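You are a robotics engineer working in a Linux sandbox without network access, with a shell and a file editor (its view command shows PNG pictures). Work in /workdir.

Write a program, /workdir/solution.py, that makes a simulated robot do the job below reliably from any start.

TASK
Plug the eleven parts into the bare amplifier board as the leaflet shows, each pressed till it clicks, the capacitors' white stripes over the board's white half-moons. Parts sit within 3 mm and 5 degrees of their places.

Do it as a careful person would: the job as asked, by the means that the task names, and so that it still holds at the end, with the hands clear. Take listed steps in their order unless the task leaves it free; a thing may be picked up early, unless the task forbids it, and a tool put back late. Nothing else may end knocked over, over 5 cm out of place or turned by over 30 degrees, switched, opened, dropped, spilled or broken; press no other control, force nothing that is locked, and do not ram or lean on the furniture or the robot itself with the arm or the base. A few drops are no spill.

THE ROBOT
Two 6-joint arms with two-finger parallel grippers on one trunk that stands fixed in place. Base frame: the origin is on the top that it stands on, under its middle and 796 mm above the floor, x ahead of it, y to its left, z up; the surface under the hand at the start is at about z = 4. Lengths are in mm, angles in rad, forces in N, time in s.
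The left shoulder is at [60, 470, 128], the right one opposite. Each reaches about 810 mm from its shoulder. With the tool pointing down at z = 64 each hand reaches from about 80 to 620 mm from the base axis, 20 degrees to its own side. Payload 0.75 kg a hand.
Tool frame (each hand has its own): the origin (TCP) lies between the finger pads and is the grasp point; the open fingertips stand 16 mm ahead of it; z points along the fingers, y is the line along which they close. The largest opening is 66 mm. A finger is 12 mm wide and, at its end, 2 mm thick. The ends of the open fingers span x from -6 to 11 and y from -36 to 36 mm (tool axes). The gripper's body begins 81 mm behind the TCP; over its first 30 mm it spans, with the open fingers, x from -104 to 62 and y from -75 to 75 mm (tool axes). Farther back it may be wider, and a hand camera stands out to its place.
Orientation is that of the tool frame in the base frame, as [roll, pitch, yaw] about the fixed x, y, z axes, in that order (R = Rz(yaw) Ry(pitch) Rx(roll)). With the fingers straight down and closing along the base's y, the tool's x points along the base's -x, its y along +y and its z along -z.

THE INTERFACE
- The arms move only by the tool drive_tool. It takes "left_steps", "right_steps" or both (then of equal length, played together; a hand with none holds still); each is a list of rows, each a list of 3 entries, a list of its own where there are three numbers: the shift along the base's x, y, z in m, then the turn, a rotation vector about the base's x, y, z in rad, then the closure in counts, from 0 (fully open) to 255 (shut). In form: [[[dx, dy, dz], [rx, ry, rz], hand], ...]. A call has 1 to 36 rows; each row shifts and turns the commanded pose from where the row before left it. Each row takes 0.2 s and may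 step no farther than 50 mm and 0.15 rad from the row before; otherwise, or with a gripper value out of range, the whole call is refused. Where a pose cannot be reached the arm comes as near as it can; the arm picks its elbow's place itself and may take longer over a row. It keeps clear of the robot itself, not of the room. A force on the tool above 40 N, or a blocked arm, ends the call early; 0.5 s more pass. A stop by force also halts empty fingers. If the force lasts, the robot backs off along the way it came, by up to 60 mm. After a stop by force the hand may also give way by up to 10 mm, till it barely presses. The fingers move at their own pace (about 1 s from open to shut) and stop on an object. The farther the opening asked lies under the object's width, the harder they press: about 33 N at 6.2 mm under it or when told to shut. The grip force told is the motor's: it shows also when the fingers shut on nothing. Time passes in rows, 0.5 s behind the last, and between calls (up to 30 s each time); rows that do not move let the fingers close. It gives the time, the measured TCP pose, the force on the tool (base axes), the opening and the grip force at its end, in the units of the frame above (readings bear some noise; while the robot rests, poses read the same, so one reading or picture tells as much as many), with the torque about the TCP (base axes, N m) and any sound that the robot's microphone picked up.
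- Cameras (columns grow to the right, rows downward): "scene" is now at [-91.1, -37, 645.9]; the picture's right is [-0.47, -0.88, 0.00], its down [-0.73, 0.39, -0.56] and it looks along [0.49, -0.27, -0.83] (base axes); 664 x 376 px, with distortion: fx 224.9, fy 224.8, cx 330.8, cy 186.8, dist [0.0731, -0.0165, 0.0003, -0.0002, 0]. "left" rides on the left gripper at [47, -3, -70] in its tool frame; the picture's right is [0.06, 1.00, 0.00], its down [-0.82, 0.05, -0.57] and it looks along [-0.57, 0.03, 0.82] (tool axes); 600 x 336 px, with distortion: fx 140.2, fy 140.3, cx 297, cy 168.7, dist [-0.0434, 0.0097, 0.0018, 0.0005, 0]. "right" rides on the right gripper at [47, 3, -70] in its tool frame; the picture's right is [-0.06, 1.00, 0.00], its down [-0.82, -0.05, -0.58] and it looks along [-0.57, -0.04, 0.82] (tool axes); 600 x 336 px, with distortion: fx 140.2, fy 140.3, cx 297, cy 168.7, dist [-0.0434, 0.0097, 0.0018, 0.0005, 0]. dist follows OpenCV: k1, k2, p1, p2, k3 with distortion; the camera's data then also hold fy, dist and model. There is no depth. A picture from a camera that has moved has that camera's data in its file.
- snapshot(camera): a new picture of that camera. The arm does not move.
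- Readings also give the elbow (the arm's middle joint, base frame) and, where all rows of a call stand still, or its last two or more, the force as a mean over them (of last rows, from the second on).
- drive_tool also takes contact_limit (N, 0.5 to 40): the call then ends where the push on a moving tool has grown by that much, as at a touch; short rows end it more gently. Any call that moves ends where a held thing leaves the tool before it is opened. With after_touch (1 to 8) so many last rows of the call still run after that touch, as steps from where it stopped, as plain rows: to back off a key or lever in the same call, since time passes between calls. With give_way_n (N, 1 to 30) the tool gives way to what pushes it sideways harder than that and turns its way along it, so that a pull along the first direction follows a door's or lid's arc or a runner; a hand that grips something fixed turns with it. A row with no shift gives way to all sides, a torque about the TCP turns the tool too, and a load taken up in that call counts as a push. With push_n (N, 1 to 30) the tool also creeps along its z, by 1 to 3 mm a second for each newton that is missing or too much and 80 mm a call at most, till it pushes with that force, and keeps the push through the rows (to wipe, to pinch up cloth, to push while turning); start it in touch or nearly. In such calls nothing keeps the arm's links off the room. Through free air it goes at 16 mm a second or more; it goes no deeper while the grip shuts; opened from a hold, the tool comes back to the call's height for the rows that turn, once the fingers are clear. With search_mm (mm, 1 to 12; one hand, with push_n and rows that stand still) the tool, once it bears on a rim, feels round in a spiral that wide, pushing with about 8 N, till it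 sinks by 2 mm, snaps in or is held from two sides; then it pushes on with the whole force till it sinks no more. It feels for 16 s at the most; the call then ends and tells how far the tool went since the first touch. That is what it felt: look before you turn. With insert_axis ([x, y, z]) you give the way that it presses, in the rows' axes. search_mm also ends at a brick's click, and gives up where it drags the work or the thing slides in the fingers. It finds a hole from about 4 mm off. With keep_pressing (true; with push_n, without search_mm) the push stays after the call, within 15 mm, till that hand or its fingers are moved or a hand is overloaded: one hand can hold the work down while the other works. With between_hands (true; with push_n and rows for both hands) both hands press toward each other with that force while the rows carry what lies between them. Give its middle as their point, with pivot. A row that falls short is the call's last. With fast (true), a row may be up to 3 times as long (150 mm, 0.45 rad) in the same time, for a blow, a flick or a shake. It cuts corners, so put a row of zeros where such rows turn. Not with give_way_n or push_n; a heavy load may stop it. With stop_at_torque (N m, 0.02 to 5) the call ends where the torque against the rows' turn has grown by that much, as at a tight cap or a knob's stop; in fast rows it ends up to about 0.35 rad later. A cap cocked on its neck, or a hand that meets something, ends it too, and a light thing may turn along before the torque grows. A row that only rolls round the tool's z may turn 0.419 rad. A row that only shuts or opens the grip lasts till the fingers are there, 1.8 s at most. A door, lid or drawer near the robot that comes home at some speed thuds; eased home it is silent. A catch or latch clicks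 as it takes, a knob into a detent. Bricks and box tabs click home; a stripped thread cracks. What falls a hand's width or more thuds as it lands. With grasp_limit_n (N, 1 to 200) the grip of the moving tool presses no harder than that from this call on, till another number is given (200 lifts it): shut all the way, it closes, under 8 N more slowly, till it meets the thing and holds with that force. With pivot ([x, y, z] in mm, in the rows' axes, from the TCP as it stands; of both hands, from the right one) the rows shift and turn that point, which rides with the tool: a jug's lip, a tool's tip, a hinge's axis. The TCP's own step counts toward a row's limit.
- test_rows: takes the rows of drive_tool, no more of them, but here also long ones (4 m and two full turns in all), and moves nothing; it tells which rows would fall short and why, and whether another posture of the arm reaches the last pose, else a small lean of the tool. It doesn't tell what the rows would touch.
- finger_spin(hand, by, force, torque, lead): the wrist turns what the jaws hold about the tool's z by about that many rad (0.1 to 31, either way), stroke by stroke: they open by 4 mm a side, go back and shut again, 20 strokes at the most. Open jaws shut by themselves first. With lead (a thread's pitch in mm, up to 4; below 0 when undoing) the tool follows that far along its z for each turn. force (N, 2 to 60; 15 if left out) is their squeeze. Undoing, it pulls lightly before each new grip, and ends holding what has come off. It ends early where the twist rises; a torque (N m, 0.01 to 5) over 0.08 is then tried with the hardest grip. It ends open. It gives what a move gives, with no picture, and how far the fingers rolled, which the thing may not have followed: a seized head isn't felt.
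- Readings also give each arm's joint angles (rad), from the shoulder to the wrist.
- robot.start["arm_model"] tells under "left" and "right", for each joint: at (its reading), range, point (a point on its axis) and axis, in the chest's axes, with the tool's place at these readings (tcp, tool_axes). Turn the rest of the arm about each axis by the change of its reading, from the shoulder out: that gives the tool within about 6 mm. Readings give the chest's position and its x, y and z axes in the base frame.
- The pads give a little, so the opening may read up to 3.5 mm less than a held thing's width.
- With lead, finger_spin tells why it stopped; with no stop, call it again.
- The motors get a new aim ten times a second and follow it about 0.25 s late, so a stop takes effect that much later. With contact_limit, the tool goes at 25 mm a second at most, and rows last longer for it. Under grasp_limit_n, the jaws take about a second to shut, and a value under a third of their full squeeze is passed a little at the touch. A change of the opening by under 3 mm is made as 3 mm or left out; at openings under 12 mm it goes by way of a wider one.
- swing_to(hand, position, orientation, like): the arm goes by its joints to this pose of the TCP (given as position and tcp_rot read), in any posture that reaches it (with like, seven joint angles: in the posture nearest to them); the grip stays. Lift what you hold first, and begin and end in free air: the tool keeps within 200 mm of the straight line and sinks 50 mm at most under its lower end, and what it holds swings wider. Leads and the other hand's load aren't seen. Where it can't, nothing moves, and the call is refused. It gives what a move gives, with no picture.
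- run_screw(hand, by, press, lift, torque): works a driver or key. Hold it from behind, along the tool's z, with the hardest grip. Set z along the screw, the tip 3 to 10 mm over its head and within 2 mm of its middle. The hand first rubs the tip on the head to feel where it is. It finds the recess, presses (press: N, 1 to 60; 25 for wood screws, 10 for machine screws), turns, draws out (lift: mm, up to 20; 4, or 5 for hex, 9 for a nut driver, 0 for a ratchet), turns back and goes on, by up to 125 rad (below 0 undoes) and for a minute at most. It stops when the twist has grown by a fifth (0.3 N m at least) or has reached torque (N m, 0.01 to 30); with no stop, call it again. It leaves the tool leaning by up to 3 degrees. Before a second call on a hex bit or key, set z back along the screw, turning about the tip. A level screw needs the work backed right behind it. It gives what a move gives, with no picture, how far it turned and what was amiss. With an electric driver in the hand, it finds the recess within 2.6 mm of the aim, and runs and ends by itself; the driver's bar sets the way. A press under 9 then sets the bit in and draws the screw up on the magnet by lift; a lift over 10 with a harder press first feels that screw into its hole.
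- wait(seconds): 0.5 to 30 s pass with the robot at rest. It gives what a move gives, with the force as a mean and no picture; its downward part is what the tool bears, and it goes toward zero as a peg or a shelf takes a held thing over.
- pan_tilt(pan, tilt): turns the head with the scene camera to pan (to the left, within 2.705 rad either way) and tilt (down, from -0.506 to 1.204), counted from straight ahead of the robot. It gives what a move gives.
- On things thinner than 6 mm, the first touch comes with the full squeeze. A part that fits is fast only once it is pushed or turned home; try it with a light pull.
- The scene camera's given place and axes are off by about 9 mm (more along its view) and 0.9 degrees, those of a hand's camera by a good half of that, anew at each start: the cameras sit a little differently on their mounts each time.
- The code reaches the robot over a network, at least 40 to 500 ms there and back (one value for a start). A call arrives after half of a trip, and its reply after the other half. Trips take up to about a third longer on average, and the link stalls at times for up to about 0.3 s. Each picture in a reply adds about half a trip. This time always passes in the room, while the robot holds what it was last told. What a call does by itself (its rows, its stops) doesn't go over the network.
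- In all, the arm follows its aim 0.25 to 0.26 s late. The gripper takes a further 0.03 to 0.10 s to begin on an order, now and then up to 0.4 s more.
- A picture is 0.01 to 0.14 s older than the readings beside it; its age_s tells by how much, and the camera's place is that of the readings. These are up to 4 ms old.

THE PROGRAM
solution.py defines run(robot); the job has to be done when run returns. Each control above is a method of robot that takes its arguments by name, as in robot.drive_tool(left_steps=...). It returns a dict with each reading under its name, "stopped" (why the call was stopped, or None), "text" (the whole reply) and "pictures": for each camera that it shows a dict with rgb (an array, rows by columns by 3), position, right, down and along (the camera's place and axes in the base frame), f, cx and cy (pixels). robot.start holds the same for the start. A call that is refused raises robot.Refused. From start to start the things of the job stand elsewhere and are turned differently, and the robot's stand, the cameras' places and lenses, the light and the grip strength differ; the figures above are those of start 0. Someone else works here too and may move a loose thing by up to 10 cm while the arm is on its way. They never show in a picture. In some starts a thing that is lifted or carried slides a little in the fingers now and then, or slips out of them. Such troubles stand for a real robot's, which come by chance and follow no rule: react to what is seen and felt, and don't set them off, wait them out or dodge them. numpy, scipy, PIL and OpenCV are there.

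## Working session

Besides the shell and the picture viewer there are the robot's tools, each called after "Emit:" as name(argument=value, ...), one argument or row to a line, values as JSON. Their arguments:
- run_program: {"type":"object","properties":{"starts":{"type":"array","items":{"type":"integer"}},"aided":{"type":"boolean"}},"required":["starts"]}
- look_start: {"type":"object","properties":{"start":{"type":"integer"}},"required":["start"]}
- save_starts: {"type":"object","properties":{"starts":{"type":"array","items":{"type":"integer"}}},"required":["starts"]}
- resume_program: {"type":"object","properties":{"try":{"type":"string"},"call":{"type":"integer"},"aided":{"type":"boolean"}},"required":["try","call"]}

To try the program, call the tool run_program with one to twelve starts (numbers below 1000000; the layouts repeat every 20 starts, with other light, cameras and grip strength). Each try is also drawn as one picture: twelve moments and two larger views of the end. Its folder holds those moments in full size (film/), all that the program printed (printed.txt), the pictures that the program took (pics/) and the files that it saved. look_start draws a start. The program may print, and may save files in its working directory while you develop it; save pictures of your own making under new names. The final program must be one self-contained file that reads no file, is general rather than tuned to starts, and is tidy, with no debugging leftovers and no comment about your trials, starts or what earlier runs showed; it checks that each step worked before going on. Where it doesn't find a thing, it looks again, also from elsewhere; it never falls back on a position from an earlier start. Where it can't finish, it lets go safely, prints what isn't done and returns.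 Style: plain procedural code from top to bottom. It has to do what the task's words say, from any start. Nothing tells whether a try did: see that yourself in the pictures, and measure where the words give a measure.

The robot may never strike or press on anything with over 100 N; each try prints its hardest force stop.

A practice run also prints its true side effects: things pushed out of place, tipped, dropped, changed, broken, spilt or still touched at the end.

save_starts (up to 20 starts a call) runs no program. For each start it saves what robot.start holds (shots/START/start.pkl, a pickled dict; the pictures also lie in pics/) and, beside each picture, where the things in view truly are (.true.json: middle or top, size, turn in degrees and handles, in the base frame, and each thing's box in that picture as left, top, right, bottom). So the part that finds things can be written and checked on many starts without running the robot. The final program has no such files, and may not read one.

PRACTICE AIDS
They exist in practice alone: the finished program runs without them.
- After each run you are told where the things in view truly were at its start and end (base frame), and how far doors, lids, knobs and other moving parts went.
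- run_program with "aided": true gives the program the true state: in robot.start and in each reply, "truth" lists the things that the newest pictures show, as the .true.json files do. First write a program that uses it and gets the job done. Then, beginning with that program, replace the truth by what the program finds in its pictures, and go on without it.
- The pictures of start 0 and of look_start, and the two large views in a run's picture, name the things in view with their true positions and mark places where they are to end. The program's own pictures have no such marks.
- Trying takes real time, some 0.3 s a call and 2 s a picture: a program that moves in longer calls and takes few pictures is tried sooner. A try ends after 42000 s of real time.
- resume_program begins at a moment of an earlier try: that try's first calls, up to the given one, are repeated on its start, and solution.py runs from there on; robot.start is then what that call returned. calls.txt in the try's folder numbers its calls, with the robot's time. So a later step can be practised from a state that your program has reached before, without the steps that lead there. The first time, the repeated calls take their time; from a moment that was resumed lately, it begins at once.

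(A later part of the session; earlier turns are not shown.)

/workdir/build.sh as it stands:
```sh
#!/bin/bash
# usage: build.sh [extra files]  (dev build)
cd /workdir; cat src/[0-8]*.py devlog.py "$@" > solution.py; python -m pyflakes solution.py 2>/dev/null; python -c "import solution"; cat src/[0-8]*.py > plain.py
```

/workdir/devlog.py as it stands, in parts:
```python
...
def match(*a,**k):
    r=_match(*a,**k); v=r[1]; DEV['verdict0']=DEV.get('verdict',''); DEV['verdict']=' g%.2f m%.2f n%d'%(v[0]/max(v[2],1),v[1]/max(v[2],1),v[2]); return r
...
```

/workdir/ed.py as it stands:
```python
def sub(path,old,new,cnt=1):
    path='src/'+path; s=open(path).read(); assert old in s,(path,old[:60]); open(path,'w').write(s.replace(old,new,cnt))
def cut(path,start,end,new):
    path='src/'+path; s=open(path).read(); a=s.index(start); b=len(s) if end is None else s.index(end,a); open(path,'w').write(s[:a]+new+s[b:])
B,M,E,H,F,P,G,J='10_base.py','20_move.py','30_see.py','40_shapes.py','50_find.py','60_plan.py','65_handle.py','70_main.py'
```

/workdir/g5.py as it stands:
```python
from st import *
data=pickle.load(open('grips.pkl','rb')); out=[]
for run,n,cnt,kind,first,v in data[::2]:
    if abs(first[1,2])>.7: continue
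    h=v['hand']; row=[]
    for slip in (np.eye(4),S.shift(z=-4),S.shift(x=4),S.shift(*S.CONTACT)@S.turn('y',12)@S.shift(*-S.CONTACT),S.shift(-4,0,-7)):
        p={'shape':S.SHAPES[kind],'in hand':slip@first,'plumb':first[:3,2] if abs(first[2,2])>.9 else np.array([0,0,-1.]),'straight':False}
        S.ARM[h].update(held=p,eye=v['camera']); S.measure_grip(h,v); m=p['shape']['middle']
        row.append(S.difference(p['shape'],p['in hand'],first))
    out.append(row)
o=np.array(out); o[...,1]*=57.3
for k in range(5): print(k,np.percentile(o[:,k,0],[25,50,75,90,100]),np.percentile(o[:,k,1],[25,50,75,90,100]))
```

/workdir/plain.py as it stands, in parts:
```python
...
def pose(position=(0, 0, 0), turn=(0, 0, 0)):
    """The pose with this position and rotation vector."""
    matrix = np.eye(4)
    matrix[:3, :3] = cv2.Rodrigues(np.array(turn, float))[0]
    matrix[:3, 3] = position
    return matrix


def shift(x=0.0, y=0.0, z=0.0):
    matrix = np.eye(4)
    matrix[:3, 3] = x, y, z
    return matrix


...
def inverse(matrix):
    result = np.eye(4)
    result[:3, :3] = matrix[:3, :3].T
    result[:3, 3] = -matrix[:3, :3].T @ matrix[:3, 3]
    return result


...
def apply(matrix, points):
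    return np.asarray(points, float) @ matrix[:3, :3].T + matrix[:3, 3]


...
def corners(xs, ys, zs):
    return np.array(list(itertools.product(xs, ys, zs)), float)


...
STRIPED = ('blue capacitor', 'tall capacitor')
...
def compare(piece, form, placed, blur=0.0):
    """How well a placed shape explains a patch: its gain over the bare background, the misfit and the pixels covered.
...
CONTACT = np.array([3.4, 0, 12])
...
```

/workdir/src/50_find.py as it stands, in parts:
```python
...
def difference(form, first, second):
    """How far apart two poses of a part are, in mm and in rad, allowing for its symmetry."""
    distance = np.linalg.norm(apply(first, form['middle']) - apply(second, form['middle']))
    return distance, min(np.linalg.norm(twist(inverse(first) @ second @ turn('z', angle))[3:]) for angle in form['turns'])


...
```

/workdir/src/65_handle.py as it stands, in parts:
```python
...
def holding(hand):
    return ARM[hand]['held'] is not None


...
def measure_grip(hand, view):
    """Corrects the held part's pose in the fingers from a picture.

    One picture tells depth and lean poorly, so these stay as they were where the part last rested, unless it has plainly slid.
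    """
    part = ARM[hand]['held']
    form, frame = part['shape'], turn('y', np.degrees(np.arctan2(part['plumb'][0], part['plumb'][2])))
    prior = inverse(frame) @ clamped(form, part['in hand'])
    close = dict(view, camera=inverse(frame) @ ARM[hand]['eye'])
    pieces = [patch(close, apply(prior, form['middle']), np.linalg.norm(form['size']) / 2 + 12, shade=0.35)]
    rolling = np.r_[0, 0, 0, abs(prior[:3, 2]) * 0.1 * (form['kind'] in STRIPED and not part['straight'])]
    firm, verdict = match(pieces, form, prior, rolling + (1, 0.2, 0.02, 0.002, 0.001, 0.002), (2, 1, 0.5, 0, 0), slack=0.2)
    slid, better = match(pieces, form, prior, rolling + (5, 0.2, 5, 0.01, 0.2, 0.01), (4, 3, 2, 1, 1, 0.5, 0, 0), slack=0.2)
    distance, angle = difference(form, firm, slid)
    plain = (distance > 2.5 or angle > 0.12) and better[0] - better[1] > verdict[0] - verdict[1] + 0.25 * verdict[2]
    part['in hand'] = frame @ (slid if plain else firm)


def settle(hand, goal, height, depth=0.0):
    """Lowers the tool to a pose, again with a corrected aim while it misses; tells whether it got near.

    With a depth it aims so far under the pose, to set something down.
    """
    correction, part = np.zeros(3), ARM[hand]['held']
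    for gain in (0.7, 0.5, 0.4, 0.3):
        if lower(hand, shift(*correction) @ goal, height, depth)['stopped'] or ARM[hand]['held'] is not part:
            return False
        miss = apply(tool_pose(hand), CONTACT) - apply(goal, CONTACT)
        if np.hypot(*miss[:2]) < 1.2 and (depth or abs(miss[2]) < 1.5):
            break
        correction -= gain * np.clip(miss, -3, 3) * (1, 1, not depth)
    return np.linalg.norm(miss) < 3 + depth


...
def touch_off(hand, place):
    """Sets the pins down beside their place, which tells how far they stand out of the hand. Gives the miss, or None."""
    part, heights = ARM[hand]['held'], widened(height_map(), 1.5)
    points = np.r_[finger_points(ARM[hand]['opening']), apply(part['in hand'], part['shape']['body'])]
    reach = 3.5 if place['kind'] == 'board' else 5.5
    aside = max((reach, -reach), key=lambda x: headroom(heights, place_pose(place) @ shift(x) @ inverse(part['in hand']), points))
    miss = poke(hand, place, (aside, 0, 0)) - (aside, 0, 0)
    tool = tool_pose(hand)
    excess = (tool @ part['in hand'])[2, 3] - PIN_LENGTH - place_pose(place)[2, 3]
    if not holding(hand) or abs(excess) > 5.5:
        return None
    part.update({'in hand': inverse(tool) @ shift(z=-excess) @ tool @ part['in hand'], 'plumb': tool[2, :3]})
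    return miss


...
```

```bash
cd /workdir; python - <<'E'
from ed import *
cut(G,"    rolling = np.r_[0, 0, 0,","def settle",'''    rolling = np.r_[0, 0, 0, abs(prior[:3, 2]) * 0.1 * (form['kind'] in STRIPED and not part['straight'])]
    pivot = apply(inverse(frame), CONTACT)

    def best_fit(xs, zs, leans, spreads):
        starts = [pose(pivot + (x, 0, z), (0, lean, 0)) @ shift(*-pivot) @ prior for x, z, lean in corners(xs, zs, leans)]
        starts.sort(key=lambda start: compare(pieces[0], form, start, 0.7)[0] @ (-1, 1, 0))
        fits = [match(pieces, form, prior, rolling + spreads, (1, 0.5, 0.5, 0, 0), start, 0.2) for start in starts[:2]]
        return max(fits, key=lambda entry: entry[1] @ (1, -1, 0))

    firm, verdict = best_fit((-4, -2, 0, 2, 4), [0], [0], (2, 0.2, 0.02, 0.002, 0.001, 0.002))
    slid, better = best_fit(range(-9, 10, 3), (-9, -4.5, 0, 4.5), (-0.25, 0, 0.25), (5, 0.2, 5, 0.01, 0.2, 0.01))
    distance, angle = difference(form, firm, slid)
    plain = (distance > 2.5 or angle > 0.12) and (better - verdict) @ (1, -1, 0) > 0.25 * verdict[2]
    part['in hand'] = frame @ (slid if plain else firm)


''')
sub(G,"np.linalg.norm(form['size']) / 2 + 12, shade","np.linalg.norm(form['size']) / 2 + 14, shade")
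sub(G,"if not holding(hand) or abs(excess) > 5.5:","if not (holding(hand) and -5.5 < excess < 12):")
E
./build.sh; cat >> g5.py <<'E'
D=[d for d in data[::2] if abs(d[4][1,2])<=.7]
for d,r in zip(D,o):
    if r[0,0]>2 or r[0,1]>5: print(d[:4],r[0].round(1))
E
time python g5.py; cat o1.txt
```

```text
0 [0.18 0.36 0.89 2.26 9.26] [ 0.01  0.01  1.23  3.9  10.02]
1 [1.31 2.87 4.36 4.66 8.1 ] [0.01 0.8  2.65 5.82 9.65]
2 [0.16 0.38 1.05 3.01 9.31] [0.01 0.01 1.23 4.95 9.08]
3 [0.94 1.82 2.72 4.41 8.91] [ 0.74  2.46  4.73  9.04 12.  ]
4 [ 0.75  1.37  2.79  5.42 16.43] [ 0.73  1.95  4.53  8.48 14.61]
('12', 242, 2, 'terminal') [2.7 8.4]
('12', 420, 2, 'relay') [0.8 9.1]
('12', 482, 3, 'relay') [2.7 1.1]
('12', 629, 1, 'film capacitor') [2.1 0. ]
('12', 633, 3, 'film capacitor') [2. 0.]
('12', 671, 2, 'film capacitor') [ 4.2 10. ]
('12', 795, 1, 'choke') [5.4 0.9]
('12', 800, 3, 'choke') [6.2 1.4]
('12', 984, 3, 'blue capacitor') [0.8 5.7]
('22', 768, 2, 'blue capacitor') [5.1 6.7]
('22', 972, 2, 'cooler') [9.3 8.6]
24 term 4.3L w24+6 0.00 17>15 table up 28,26,30  | 2.7R w24+16 0.00 45>45 board up 29,20,30  3s
24 film 5.5R w25+16 0.98 2>0 table up 32,35,30  | 2.8R w23+16 0.00 45>45 slot up 29,20,30  | 1.0R w23+16 0.00 0>0 board up 34,20,30  4s
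24 blue 5.7R w28+6 0.98 8>8 groove up 32,28,30  | 2.6R w13+16 0.00 45>45 board up 32,20,30  5s
24 tran 2.5L w30+16 0.00 46>45 board up 37,20,30  1s
31 rela 3.7L w19+16 0.00 2>0 table up 29,20,30  | 2.6L w19+16 0.00 45>45 board up 31,20,30  3s
31 blue 5.7L w28+16 0.98 30>30 groove up 32,32,30  | 2.6R w13+16 0.00 45>45 board up 32,20,30  5s
31 tall 3.1L w18+16 0.00 47>45 slot up 34,20,30 (False, True) | 1.2R w18+16 0.00 15>15 board up 37,20,30  2s
40 rela 2.9L w19+16 0.00 31>45 board up 33,26,30  1s
40 film 4.4L w12+16 0.00 45>45 table up 42,20,30  | 2.5L w12+16 0.00 45>45 board up 38,20,30  3s
40 blue 6.4R w28+6 -0.93 29>30 groove up 59,65,30  | 2.6R w13+16 0.00 45>45 board up 32,20,30  9s
real	5m17.822s
user	5m14.984s
sys	0m0.182s
```

```bash
cd /workdir && ls && wc -l src/*.py devlog.py
```

```text
brd.py
build.sh
c_009_start12.pkl
c_009_start22.pkl
crop.py
devlog.py
ds.py
dv.py
e2.py
e3.py
e4.py
ed.py
exp1.py
exp2.py
exp3.py
exp4.py
exp_head.py
g1.py
g2.py
g3.py
g4.py
g5.py
grips.pkl
j1.py
j2.py
kin.py
mover.py
o1.txt
o2.txt
obs.pkl
pics
plain.py
runs
shots
solution.py
src
src_old
st.py
start0
t1.py
t10.py
t11.py
t12.py
t13.py
t14.py
t15.py
t16.py
t17.py
t18.py
t19.py
t2.py
t20.py
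t21.py
t22.py
t23.py
t24.py
t25.py
t26.py
t3.py
t4.py
t5.py
t6.py
t7.py
t8.py
t9.py
ts.pkl
v
w22.pkl
w24.pkl
w28.pkl
w31.pkl
w40.pkl
w43.pkl
   203 src/10_base.py
   208 src/20_move.py
   357 src/30_see.py
   211 src/40_shapes.py
   506 src/50_find.py
   164 src/60_plan.py
   274 src/65_handle.py
   116 src/70_main.py
    87 devlog.py
  2126 total
```

```bash
cd /workdir && cat src/10_base.py src/20_move.py
```

```text
"""Plugs the eleven parts into the amplifier board, in the order of the leaflet.

Lengths are in mm, poses are 4x4 matrices, and the world frame is the robot's base frame.
"""
import heapq
import itertools

import cv2
import numpy as np
from scipy.ndimage import map_coordinates
from scipy.spatial import ConvexHull
from scipy.spatial.transform import Rotation

HANDS = ('left', 'right')
ARM = {'left': {}, 'right': {}}
WORLD = {}


# ---------------------------------------------------------------- geometry

def pose(position=(0, 0, 0), turn=(0, 0, 0)):
    """The pose with this position and rotation vector."""
    matrix = np.eye(4)
    matrix[:3, :3] = cv2.Rodrigues(np.array(turn, float))[0]
    matrix[:3, 3] = position
    return matrix


def shift(x=0.0, y=0.0, z=0.0):
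    matrix = np.eye(4)
    matrix[:3, 3] = x, y, z
    return matrix


def turn(axis, degrees):
    return pose(turn=np.eye(3)['xyz'.index(axis)] * np.radians(degrees))


def inverse(matrix):
    result = np.eye(4)
    result[:3, :3] = matrix[:3, :3].T
    result[:3, 3] = -matrix[:3, :3].T @ matrix[:3, 3]
    return result


def twist(matrix):
    """Position and rotation vector of a pose."""
    return np.r_[matrix[:3, 3], Rotation.from_matrix(matrix[:3, :3]).as_rotvec()]


def nudge(values):
    return pose(values[:3], values[3:6])


def apply(matrix, points):
    return np.asarray(points, float) @ matrix[:3, :3].T + matrix[:3, 3]


def blend(first, second, share):
    """The pose this share of the way from the first to the second."""
    return first @ nudge(twist(inverse(first) @ second) * share)


def heading(matrix):
    return np.degrees(np.arctan2(matrix[1, 0], matrix[0, 0]))


def corners(xs, ys, zs):
    return np.array(list(itertools.product(xs, ys, zs)), float)


def fit(residuals, start, rounds):
    """Gauss-Newton on unknowns that are scaled to about one."""
    values = np.array(start, float)
    for _ in range(rounds):
        misfit = residuals(values)
        slopes = np.array([residuals(values + step) - misfit for step in np.eye(len(values)) * 1e-3]).T * 1e3
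        weights = 1 / np.sqrt(1 + (misfit / 3) ** 2)
        values -= np.linalg.lstsq(slopes * weights[:, None], misfit * weights, rcond=None)[0]
    return values


# ---------------------------------------------------------------- the arms' kinematics

SIDE = {'left': 1, 'right': -1}
DOWN = turn('y', 180)
JOINT_AXES = (2, 1, 1, 2, 1, 2)
LINKS = np.array([[0, 0, 0], [0, 0, 0], [59.55, 0, 300], [0, 0, 200], [0, 0, 100], [0, 0, 95]])
TOOL_LENGTH = 104.7
JOINT_LOW = np.array([-2.9, -1.7, 0.42, -2.9, 0.2, -2.9])
JOINT_HIGH = np.array([2.9, 1.15, 2.9, 2.9, 2.12, 2.9])
# How far each joint stays behind its aim by friction (unloaded, and more by load), and how far it droops by load.
JOINT_PLAY = np.array([[1.9, 3, 4, 2.5, 3, 3.2], [0, 11.5, 4.5, 0, 0, 0]]) / 1000
JOINT_DROOP = np.array([0, 21.5, 8, 7, 5, 0]) / 1000
JOINT_STIFFNESS = np.array([200, 270, 227, 200, 200, 200]) * 1000  # N mm a rad
# Expected size of an arm's errors: joint zeros, shoulder pose, finger pose, and sag of the two wrist joints.
ARM_ERRORS = np.r_[[0.025] * 6, [2.0] * 3, [0.005] * 3, [0.7] * 3, [0.005] * 3, [0.004] * 2]


def shoulder(hand):
    return shift(60, 470 * SIDE[hand], 128)


def forward(hand, joints):
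    """The tool's pose as the motors read it."""
    matrix = shoulder(hand)
    for link, axis, angle in zip(LINKS, JOINT_AXES, joints):
        step = shift(*link)
        a, b = (axis + 1) % 3, (axis + 2) % 3
        step[a, a] = step[b, b] = np.cos(angle)
        step[b, a] = np.sin(angle)
        step[a, b] = -step[b, a]
        matrix = matrix @ step
    return matrix @ shift(z=TOOL_LENGTH)


def backward(hand, poses):
    """The joint angles (elbow up) for one pose or an array of poses; NaN out of reach."""
    wrist = poses[..., :3, 3] - (LINKS[5, 2] + TOOL_LENGTH) * poses[..., :3, 2] - shoulder(hand)[:3, 3]
    upper, lower = np.linalg.norm(LINKS[2]), LINKS[3, 2] + LINKS[4, 2]
    kink = np.arctan2(LINKS[2, 0], LINKS[2, 2])
    span = np.linalg.norm(wrist, axis=-1)
    span = np.where((span < upper + lower) & (span > 50), span, np.nan)
    waist = np.arctan2(wrist[..., 1], wrist[..., 0])
    lift = np.arccos(wrist[..., 2] / span) - np.arccos((upper**2 + span**2 - lower**2) / (2 * upper * span)) - kink
    elbow = np.arccos((span**2 - upper**2 - lower**2) / (2 * upper * lower)) + kink
    cw, sw, cp, sp = np.cos(waist), np.sin(waist), np.cos(lift + elbow), np.sin(lift + elbow)
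    forearm = np.stack([np.stack([cw * cp, sw * cp, -sp], -1), np.stack([-sw, cw, 0 * sw], -1),
                        np.stack([cw * sp, sw * sp, cp], -1)], -2)
    m = forearm @ poses[..., :3, :3]
    return np.stack([waist, lift, elbow, np.arctan2(m[..., 1, 2], m[..., 0, 2]),
                     np.arccos(np.clip(m[..., 2, 2], -1, 1)), np.arctan2(m[..., 2, 1], -m[..., 2, 0])], -1)


def loads(joints):
    """The pull of the arm's weight on each joint, up to about one."""
    lift, pitch, roll, bend = joints[..., 1], joints[..., 1] + joints[..., 2], joints[..., 3], joints[..., 4]
    elbow = np.sin(pitch) + 0.35 * (np.sin(pitch) * np.cos(bend) + np.cos(pitch) * np.cos(roll) * np.sin(bend))
    forearm = -np.sin(pitch) * np.sin(roll) * np.sin(bend)
    wrist = np.sin(pitch) * np.cos(roll) * np.cos(bend) + np.cos(pitch) * np.sin(bend)
    return np.stack([0 * lift, 0.7 * np.sin(lift + 0.2) + elbow / 2, elbow, forearm, wrist, 0 * lift], -1)


def sag(joints, errors):
    """How far the joints truly stand from their readings."""
    return errors[:6] + loads(joints) * [0, 0, 0, errors[18], errors[19], 0]


def mounting(hand, errors):
    return shoulder(hand) @ nudge(errors[6:12]) @ inverse(shoulder(hand))


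def tool_pose(hand, joints=None, errors=None):
    """Where the fingers truly are."""
    joints = ARM[hand]['joints'] if joints is None else joints
    errors = ARM[hand]['errors'] if errors is None else errors
    return mounting(hand, errors) @ forward(hand, joints + sag(joints, errors)) @ nudge(errors[12:18])


def joints_for(hand, poses):
    """The readings at which the fingers truly have these poses."""
    errors = ARM[hand]['errors']
    joints = backward(hand, inverse(mounting(hand, errors)) @ poses @ inverse(nudge(errors[12:18])))
    return joints - sag(joints, errors)


def reachable(joints, margin=0.0):
    return np.all((joints > JOINT_LOW + margin) & (joints < JOINT_HIGH - margin), axis=-1)


# ---------------------------------------------------------------- the gripper's shape

TIP = np.array([3.4, 0, 16])
WIDEST = 66.0
# Sections through one finger: z, x from and to, and y from and to (counted from half the opening).
FINGER = np.array([[16, -1.4, 8.2, 0, 2.1], [-22, -15.4, 16.1, 4, 18.3], [-45, -24, 26, 6.3, 29], [-60, -30, 27, 7, 33]])
# Boxes round the rail, the mount on the far side, the camera and the wrist.
GRIPPER_BOXES = (((-32, 32), (-77, 77), (-110, -78)), ((-106, -30), (-27, 27), (-135, -100)),
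                 ((34, 65), (-16, 16), (-94, -63)), ((-40, 40), (-42, 42), (-230, -110)))


def finger_section(section, opening, side):
    z, x0, x1, y0, y1 = section
    return corners((x0, x1), (side * (opening / 2 + y0), side * (opening / 2 + y1)), [z])


def finger_points(opening):
    """Points on the surface of both fingers."""
    points = []
    for z in (16, 13, 10, 6, 1, -5, -13, -22, -33, -45, -60):
        x0, x1, y0, y1 = (np.interp(-z, -FINGER[:, 0], FINGER[:, k]) for k in range(1, 5))
        ys = opening / 2 + np.array([y0, y1])
        points.append(corners(np.linspace(x0, x1, 3 if z > 0 else 4), np.r_[ys, -ys], [z]))
    return np.concatenate(points)


def body_points():
    grids = [[np.linspace(low, high, 2 + int((high - low) / step)) for (low, high), step in zip(box, (20, 20, 70))]
             for box in GRIPPER_BOXES]
    return np.concatenate([corners(*grid) for grid in grids])


BODY_POINTS = body_points()


# ---------------------------------------------------------------- moving

def listen(reply):
    """Counts the clicks of parts that go home and of parts that come out."""
    for sound in ('snap', 'pop'):
        WORLD[sound + 's'] += sound in str(reply.get('heard'))
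    return reply


def read(reply):
    """Takes over the readings of a reply."""
    for hand in HANDS:
        matrix = pose(reply[hand + '_position'], Rotation.from_euler('xyz', reply[hand + '_tcp_rot']).as_rotvec())
        ARM[hand].update(joints=backward(hand, matrix), opening=reply[hand + '_opening'])
    return listen(reply)


def swing(hand, goal):
    """Moves by the joints to a pose as the motors read it, which also leaves their aim known."""
    aim, mirror = backward(hand, goal), -SIDE[hand]
    like = np.insert(aim * [mirror, 1, 1, mirror, 1, mirror], 2, 0)
    read(WORLD['robot'].swing_to(hand=hand, position=goal[:3, 3].tolist(), like=like.tolist(),
                                 orientation=Rotation.from_matrix(goal[:3, :3]).as_euler('xyz').tolist()))
    ARM[hand].update(aim=aim, sides=np.zeros(6))


def drive(hand, aims, speed=40.0, rest=1):
    """Sends the motors' aim through these joint angles, at so many mm a row, and rests for some rows.

    Where the held part is lost on the way, what is known of the bench becomes stale.
    """
    arm = ARM[hand]
    rows, last = [], forward(hand, arm['aim'])
    for aim in (aim for aim in aims if np.isfinite(aim).all()):
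        change = aim - arm['aim']
        length = np.linalg.norm(forward(hand, aim)[:3, 3] - last[:3, 3])
        count = int(max(length / speed, np.linalg.norm(change) / min(0.12, speed / 200))) + 1
        while True:
            poses = [last] + [forward(hand, arm['aim'] + change * (k + 1) / count) for k in range(count)]
            steps = [(b[:3, 3] - a[:3, 3], twist(b @ inverse(a))[3:]) for a, b in zip(poses, poses[1:])]
            if all(np.linalg.norm(move) < 49 and np.linalg.norm(spin) < 0.147 for move, spin in steps):
                break
            count += 1
        rows += [[(move / 1000).tolist(), spin.tolist(), arm['closure']] for move, spin in steps]
        arm['aim'], last = aim, poses[-1]
    rows += [[[0, 0, 0], [0, 0, 0], arm['closure']]] * rest
    reply = {'stopped': None}
    for first in range(0, len(rows), 36):
        reply = read(WORLD['robot'].drive_tool(**{hand + '_steps': rows[first:first + 36]}))
        if reply['stopped']:
            arm.update(aim=arm['joints'].copy(), sides=np.zeros(6))
            break
    if arm['held'] is not None and (arm['opening'] < 7 or 'left the tool' in str(reply['stopped'])):
        arm['held'], WORLD['stale'] = None, True
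    return reply


def play(joints):
    return JOINT_PLAY[0] + JOINT_PLAY[1] * abs(loads(joints))


def motor_aim(joints, sides):
    """The aim at which the joints come to rest at these angles, when they turn to these sides."""
    return joints - JOINT_DROOP * loads(joints) + sides * play(joints)


def follow(hand, path, speed=40.0, rest=1):
    """Takes the joints through a path."""
    arm = ARM[hand]
    aims, last = [], arm['joints']
    for joints in filter(reachable, path):
        sides = np.where(abs(joints - last) > 0.0004, np.sign(joints - last), arm['sides'])
        if speed < 30 and np.any(sides != arm['sides']):
            aims.append(motor_aim(last, sides))
        aims.append(motor_aim(joints, sides))
        arm['sides'], last = sides, joints
    return drive(hand, aims, speed, rest)


def line(hand, goal, start=None):
    """Joint angles along the straight way to a pose."""
    start = tool_pose(hand) if start is None else start
    step = twist(inverse(start) @ goal)
    count = int(max(np.linalg.norm(step[:3]) / 20, np.linalg.norm(step[3:]) / 0.1)) + 1
    return joints_for(hand, np.array([blend(start, goal, (k + 1) / count) for k in range(count)]))


def lower(hand, goal, height, depth):
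    """Takes the tool to a height over a pose, and lowers it through that pose to a depth under it.

    Each joint is first turned back past its play, so that it comes from the same side every time.
    """
    if tool_pose(hand)[2, 3] > goal[2, 3] + height + 10:
        follow(hand, line(hand, shift(z=height + 4) @ goal), 10, rest=0)
    high, near, deep = joints_for(hand, np.array([shift(z=z) @ goal for z in (height + 2, height, -depth)]))
    sides = ARM[hand]['sides'] = np.where(deep > near - 0.0002, 1, -1)
    back = motor_aim(high - 0.003 * sides, -sides)
    return drive(hand, [back, back, motor_aim(near, sides), motor_aim(deep, sides)], 4.5)


def bear(hand, point, force):
    """Has a point of the tool push straight down with a force; with none, the joints go slack where they are."""
    joints = ARM[hand]['joints']
    drops = [(apply(tool_pose(hand), point) - apply(tool_pose(hand, joints + step), point))[2] for step in np.eye(6) * 1e-4]
    wind = force * np.array(drops) * 1e4 / JOINT_STIFFNESS
    sides = ARM[hand]['sides'] = np.clip(wind / play(joints), -1, 1)
    return drive(hand, [motor_aim(joints, sides) + wind], 6)


def set_opening(hand, opening):
    ARM[hand]['closure'] = int(round(np.clip(255 * (1 - opening / WIDEST), 0, 255)))
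    return drive(hand, [])


# ---------------------------------------------------------------- keeping clear

CELL = 1.5
MAP_ORIGIN = np.array([0.0, -660.0])
MAP_SHAPE = (440, 880)


def cells(points):
    return (np.asarray(points)[..., :2] - MAP_ORIGIN) / CELL


def raise_map(heights, points):
    """Enters a convex thing into a height map."""
    outline = cv2.convexHull(np.round(cells(points)[:, ::-1] * 16).astype(np.int32))
    mask = cv2.fillConvexPoly(np.zeros(MAP_SHAPE, np.uint8), outline, 1, shift=4) > 0
    heights[mask] = np.maximum(heights[mask], points[:, 2].max())


def headroom(heights, poses, points):
    """The least height of the points over the map, for one pose or an array of poses."""
    world = (poses[..., :3, :3] @ points.T + poses[..., :3, 3:]).astype(np.float32)
    rows = np.clip((world[..., 0, :] - MAP_ORIGIN[0]) / CELL + 0.5, 0, MAP_SHAPE[0] - 1).astype(int)
    columns = np.clip((world[..., 1, :] - MAP_ORIGIN[1]) / CELL + 0.5, 0, MAP_SHAPE[1] - 1).astype(int)
    return (world[..., 2, :] - heights[rows, columns]).min(-1)


def widened(heights, margin):
    size = 2 * int(round(abs(margin) / CELL)) + 1
    return (cv2.dilate if margin > 0 else cv2.erode)(heights, cv2.getStructuringElement(cv2.MORPH_ELLIPSE, (size, size)))


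def hand_points(hand):
    """Points on the gripper and on what it holds."""
    points = [finger_points(ARM[hand]['opening']), BODY_POINTS]
    part = ARM[hand]['held']
    if part is not None:
        points.append(apply(part['in hand'], part['shape']['hull']))
    return np.concatenate(points)


def route(hand, goal):
    """A path of joint angles to a pose that keeps well above everything, or None."""
    heights, points = widened(height_map(), 10), hand_points(hand)
    start, best = tool_pose(hand), None
    for lift, back in ((0, 0), (25, 0), (50, 0), (80, 0), (50, 50), (80, 50), (80, 110), (130, 110)):
        level = min(start[2, 3], goal[2, 3]) + lift
        raised = [shift(-back, 0, max(0, level - end[2, 3])) @ end for end in (start, goal)]
        stops = [joints_for(hand, end) for end in raised]
        if not reachable(np.array(stops)).all():
            continue
        count = int(np.abs(stops[1] - stops[0]).max() / 0.04) + 2
        between = np.array([tool_pose(hand, joints) for joints in np.linspace(*stops, count)])
        room = headroom(heights, between, points).min()
        path = list(line(hand, raised[0])) if np.abs(raised[0] - start).max() > 1 else []
        path += [stops[1]] + (list(line(hand, goal, raised[1])) if np.abs(raised[1] - goal).max() > 1 else [])
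        if np.isfinite(path).all() and (best is None or room > best[0]):
            best = room, path
            if room > 12:
                break
    return best[1] if best is not None and best[0] > 4 else None


def travel(hand, goal):
    """Goes to a pose through free air, by way of the parking pose if need be; tells whether it got there."""
    path = route(hand, goal)
    if path is None and not np.array_equal(goal, parking_pose(hand)) and park(hand):
        path = route(hand, goal)
    if path is None or follow(hand, path, rest=2)['stopped']:
        return False
    if abs(ARM[hand]['joints'] - path[-1]).max() > 0.03:
        swing(hand, forward(hand, path[-1]))
    return True


def over(hand, goal, least):
    """The pose over a goal, by so many mm at least, at which the hand is clear of everything."""
    needed = 14 - headroom(widened(height_map(), 10), goal, hand_points(hand))
    options = [shift(z=height) @ goal for height in np.linspace(max(needed, least), least, 5)]
    return next((option for option in options if reachable(joints_for(hand, option), 0.02)), options[-1])


def rise(hand, least=20.0):
    """Takes a hand straight up into free air."""
    follow(hand, line(hand, over(hand, tool_pose(hand), least)), 12)


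def parking_pose(hand):
    return shift(210, 350 * SIDE[hand], 230) @ DOWN


def park(hand):
    return travel(hand, parking_pose(hand))
```

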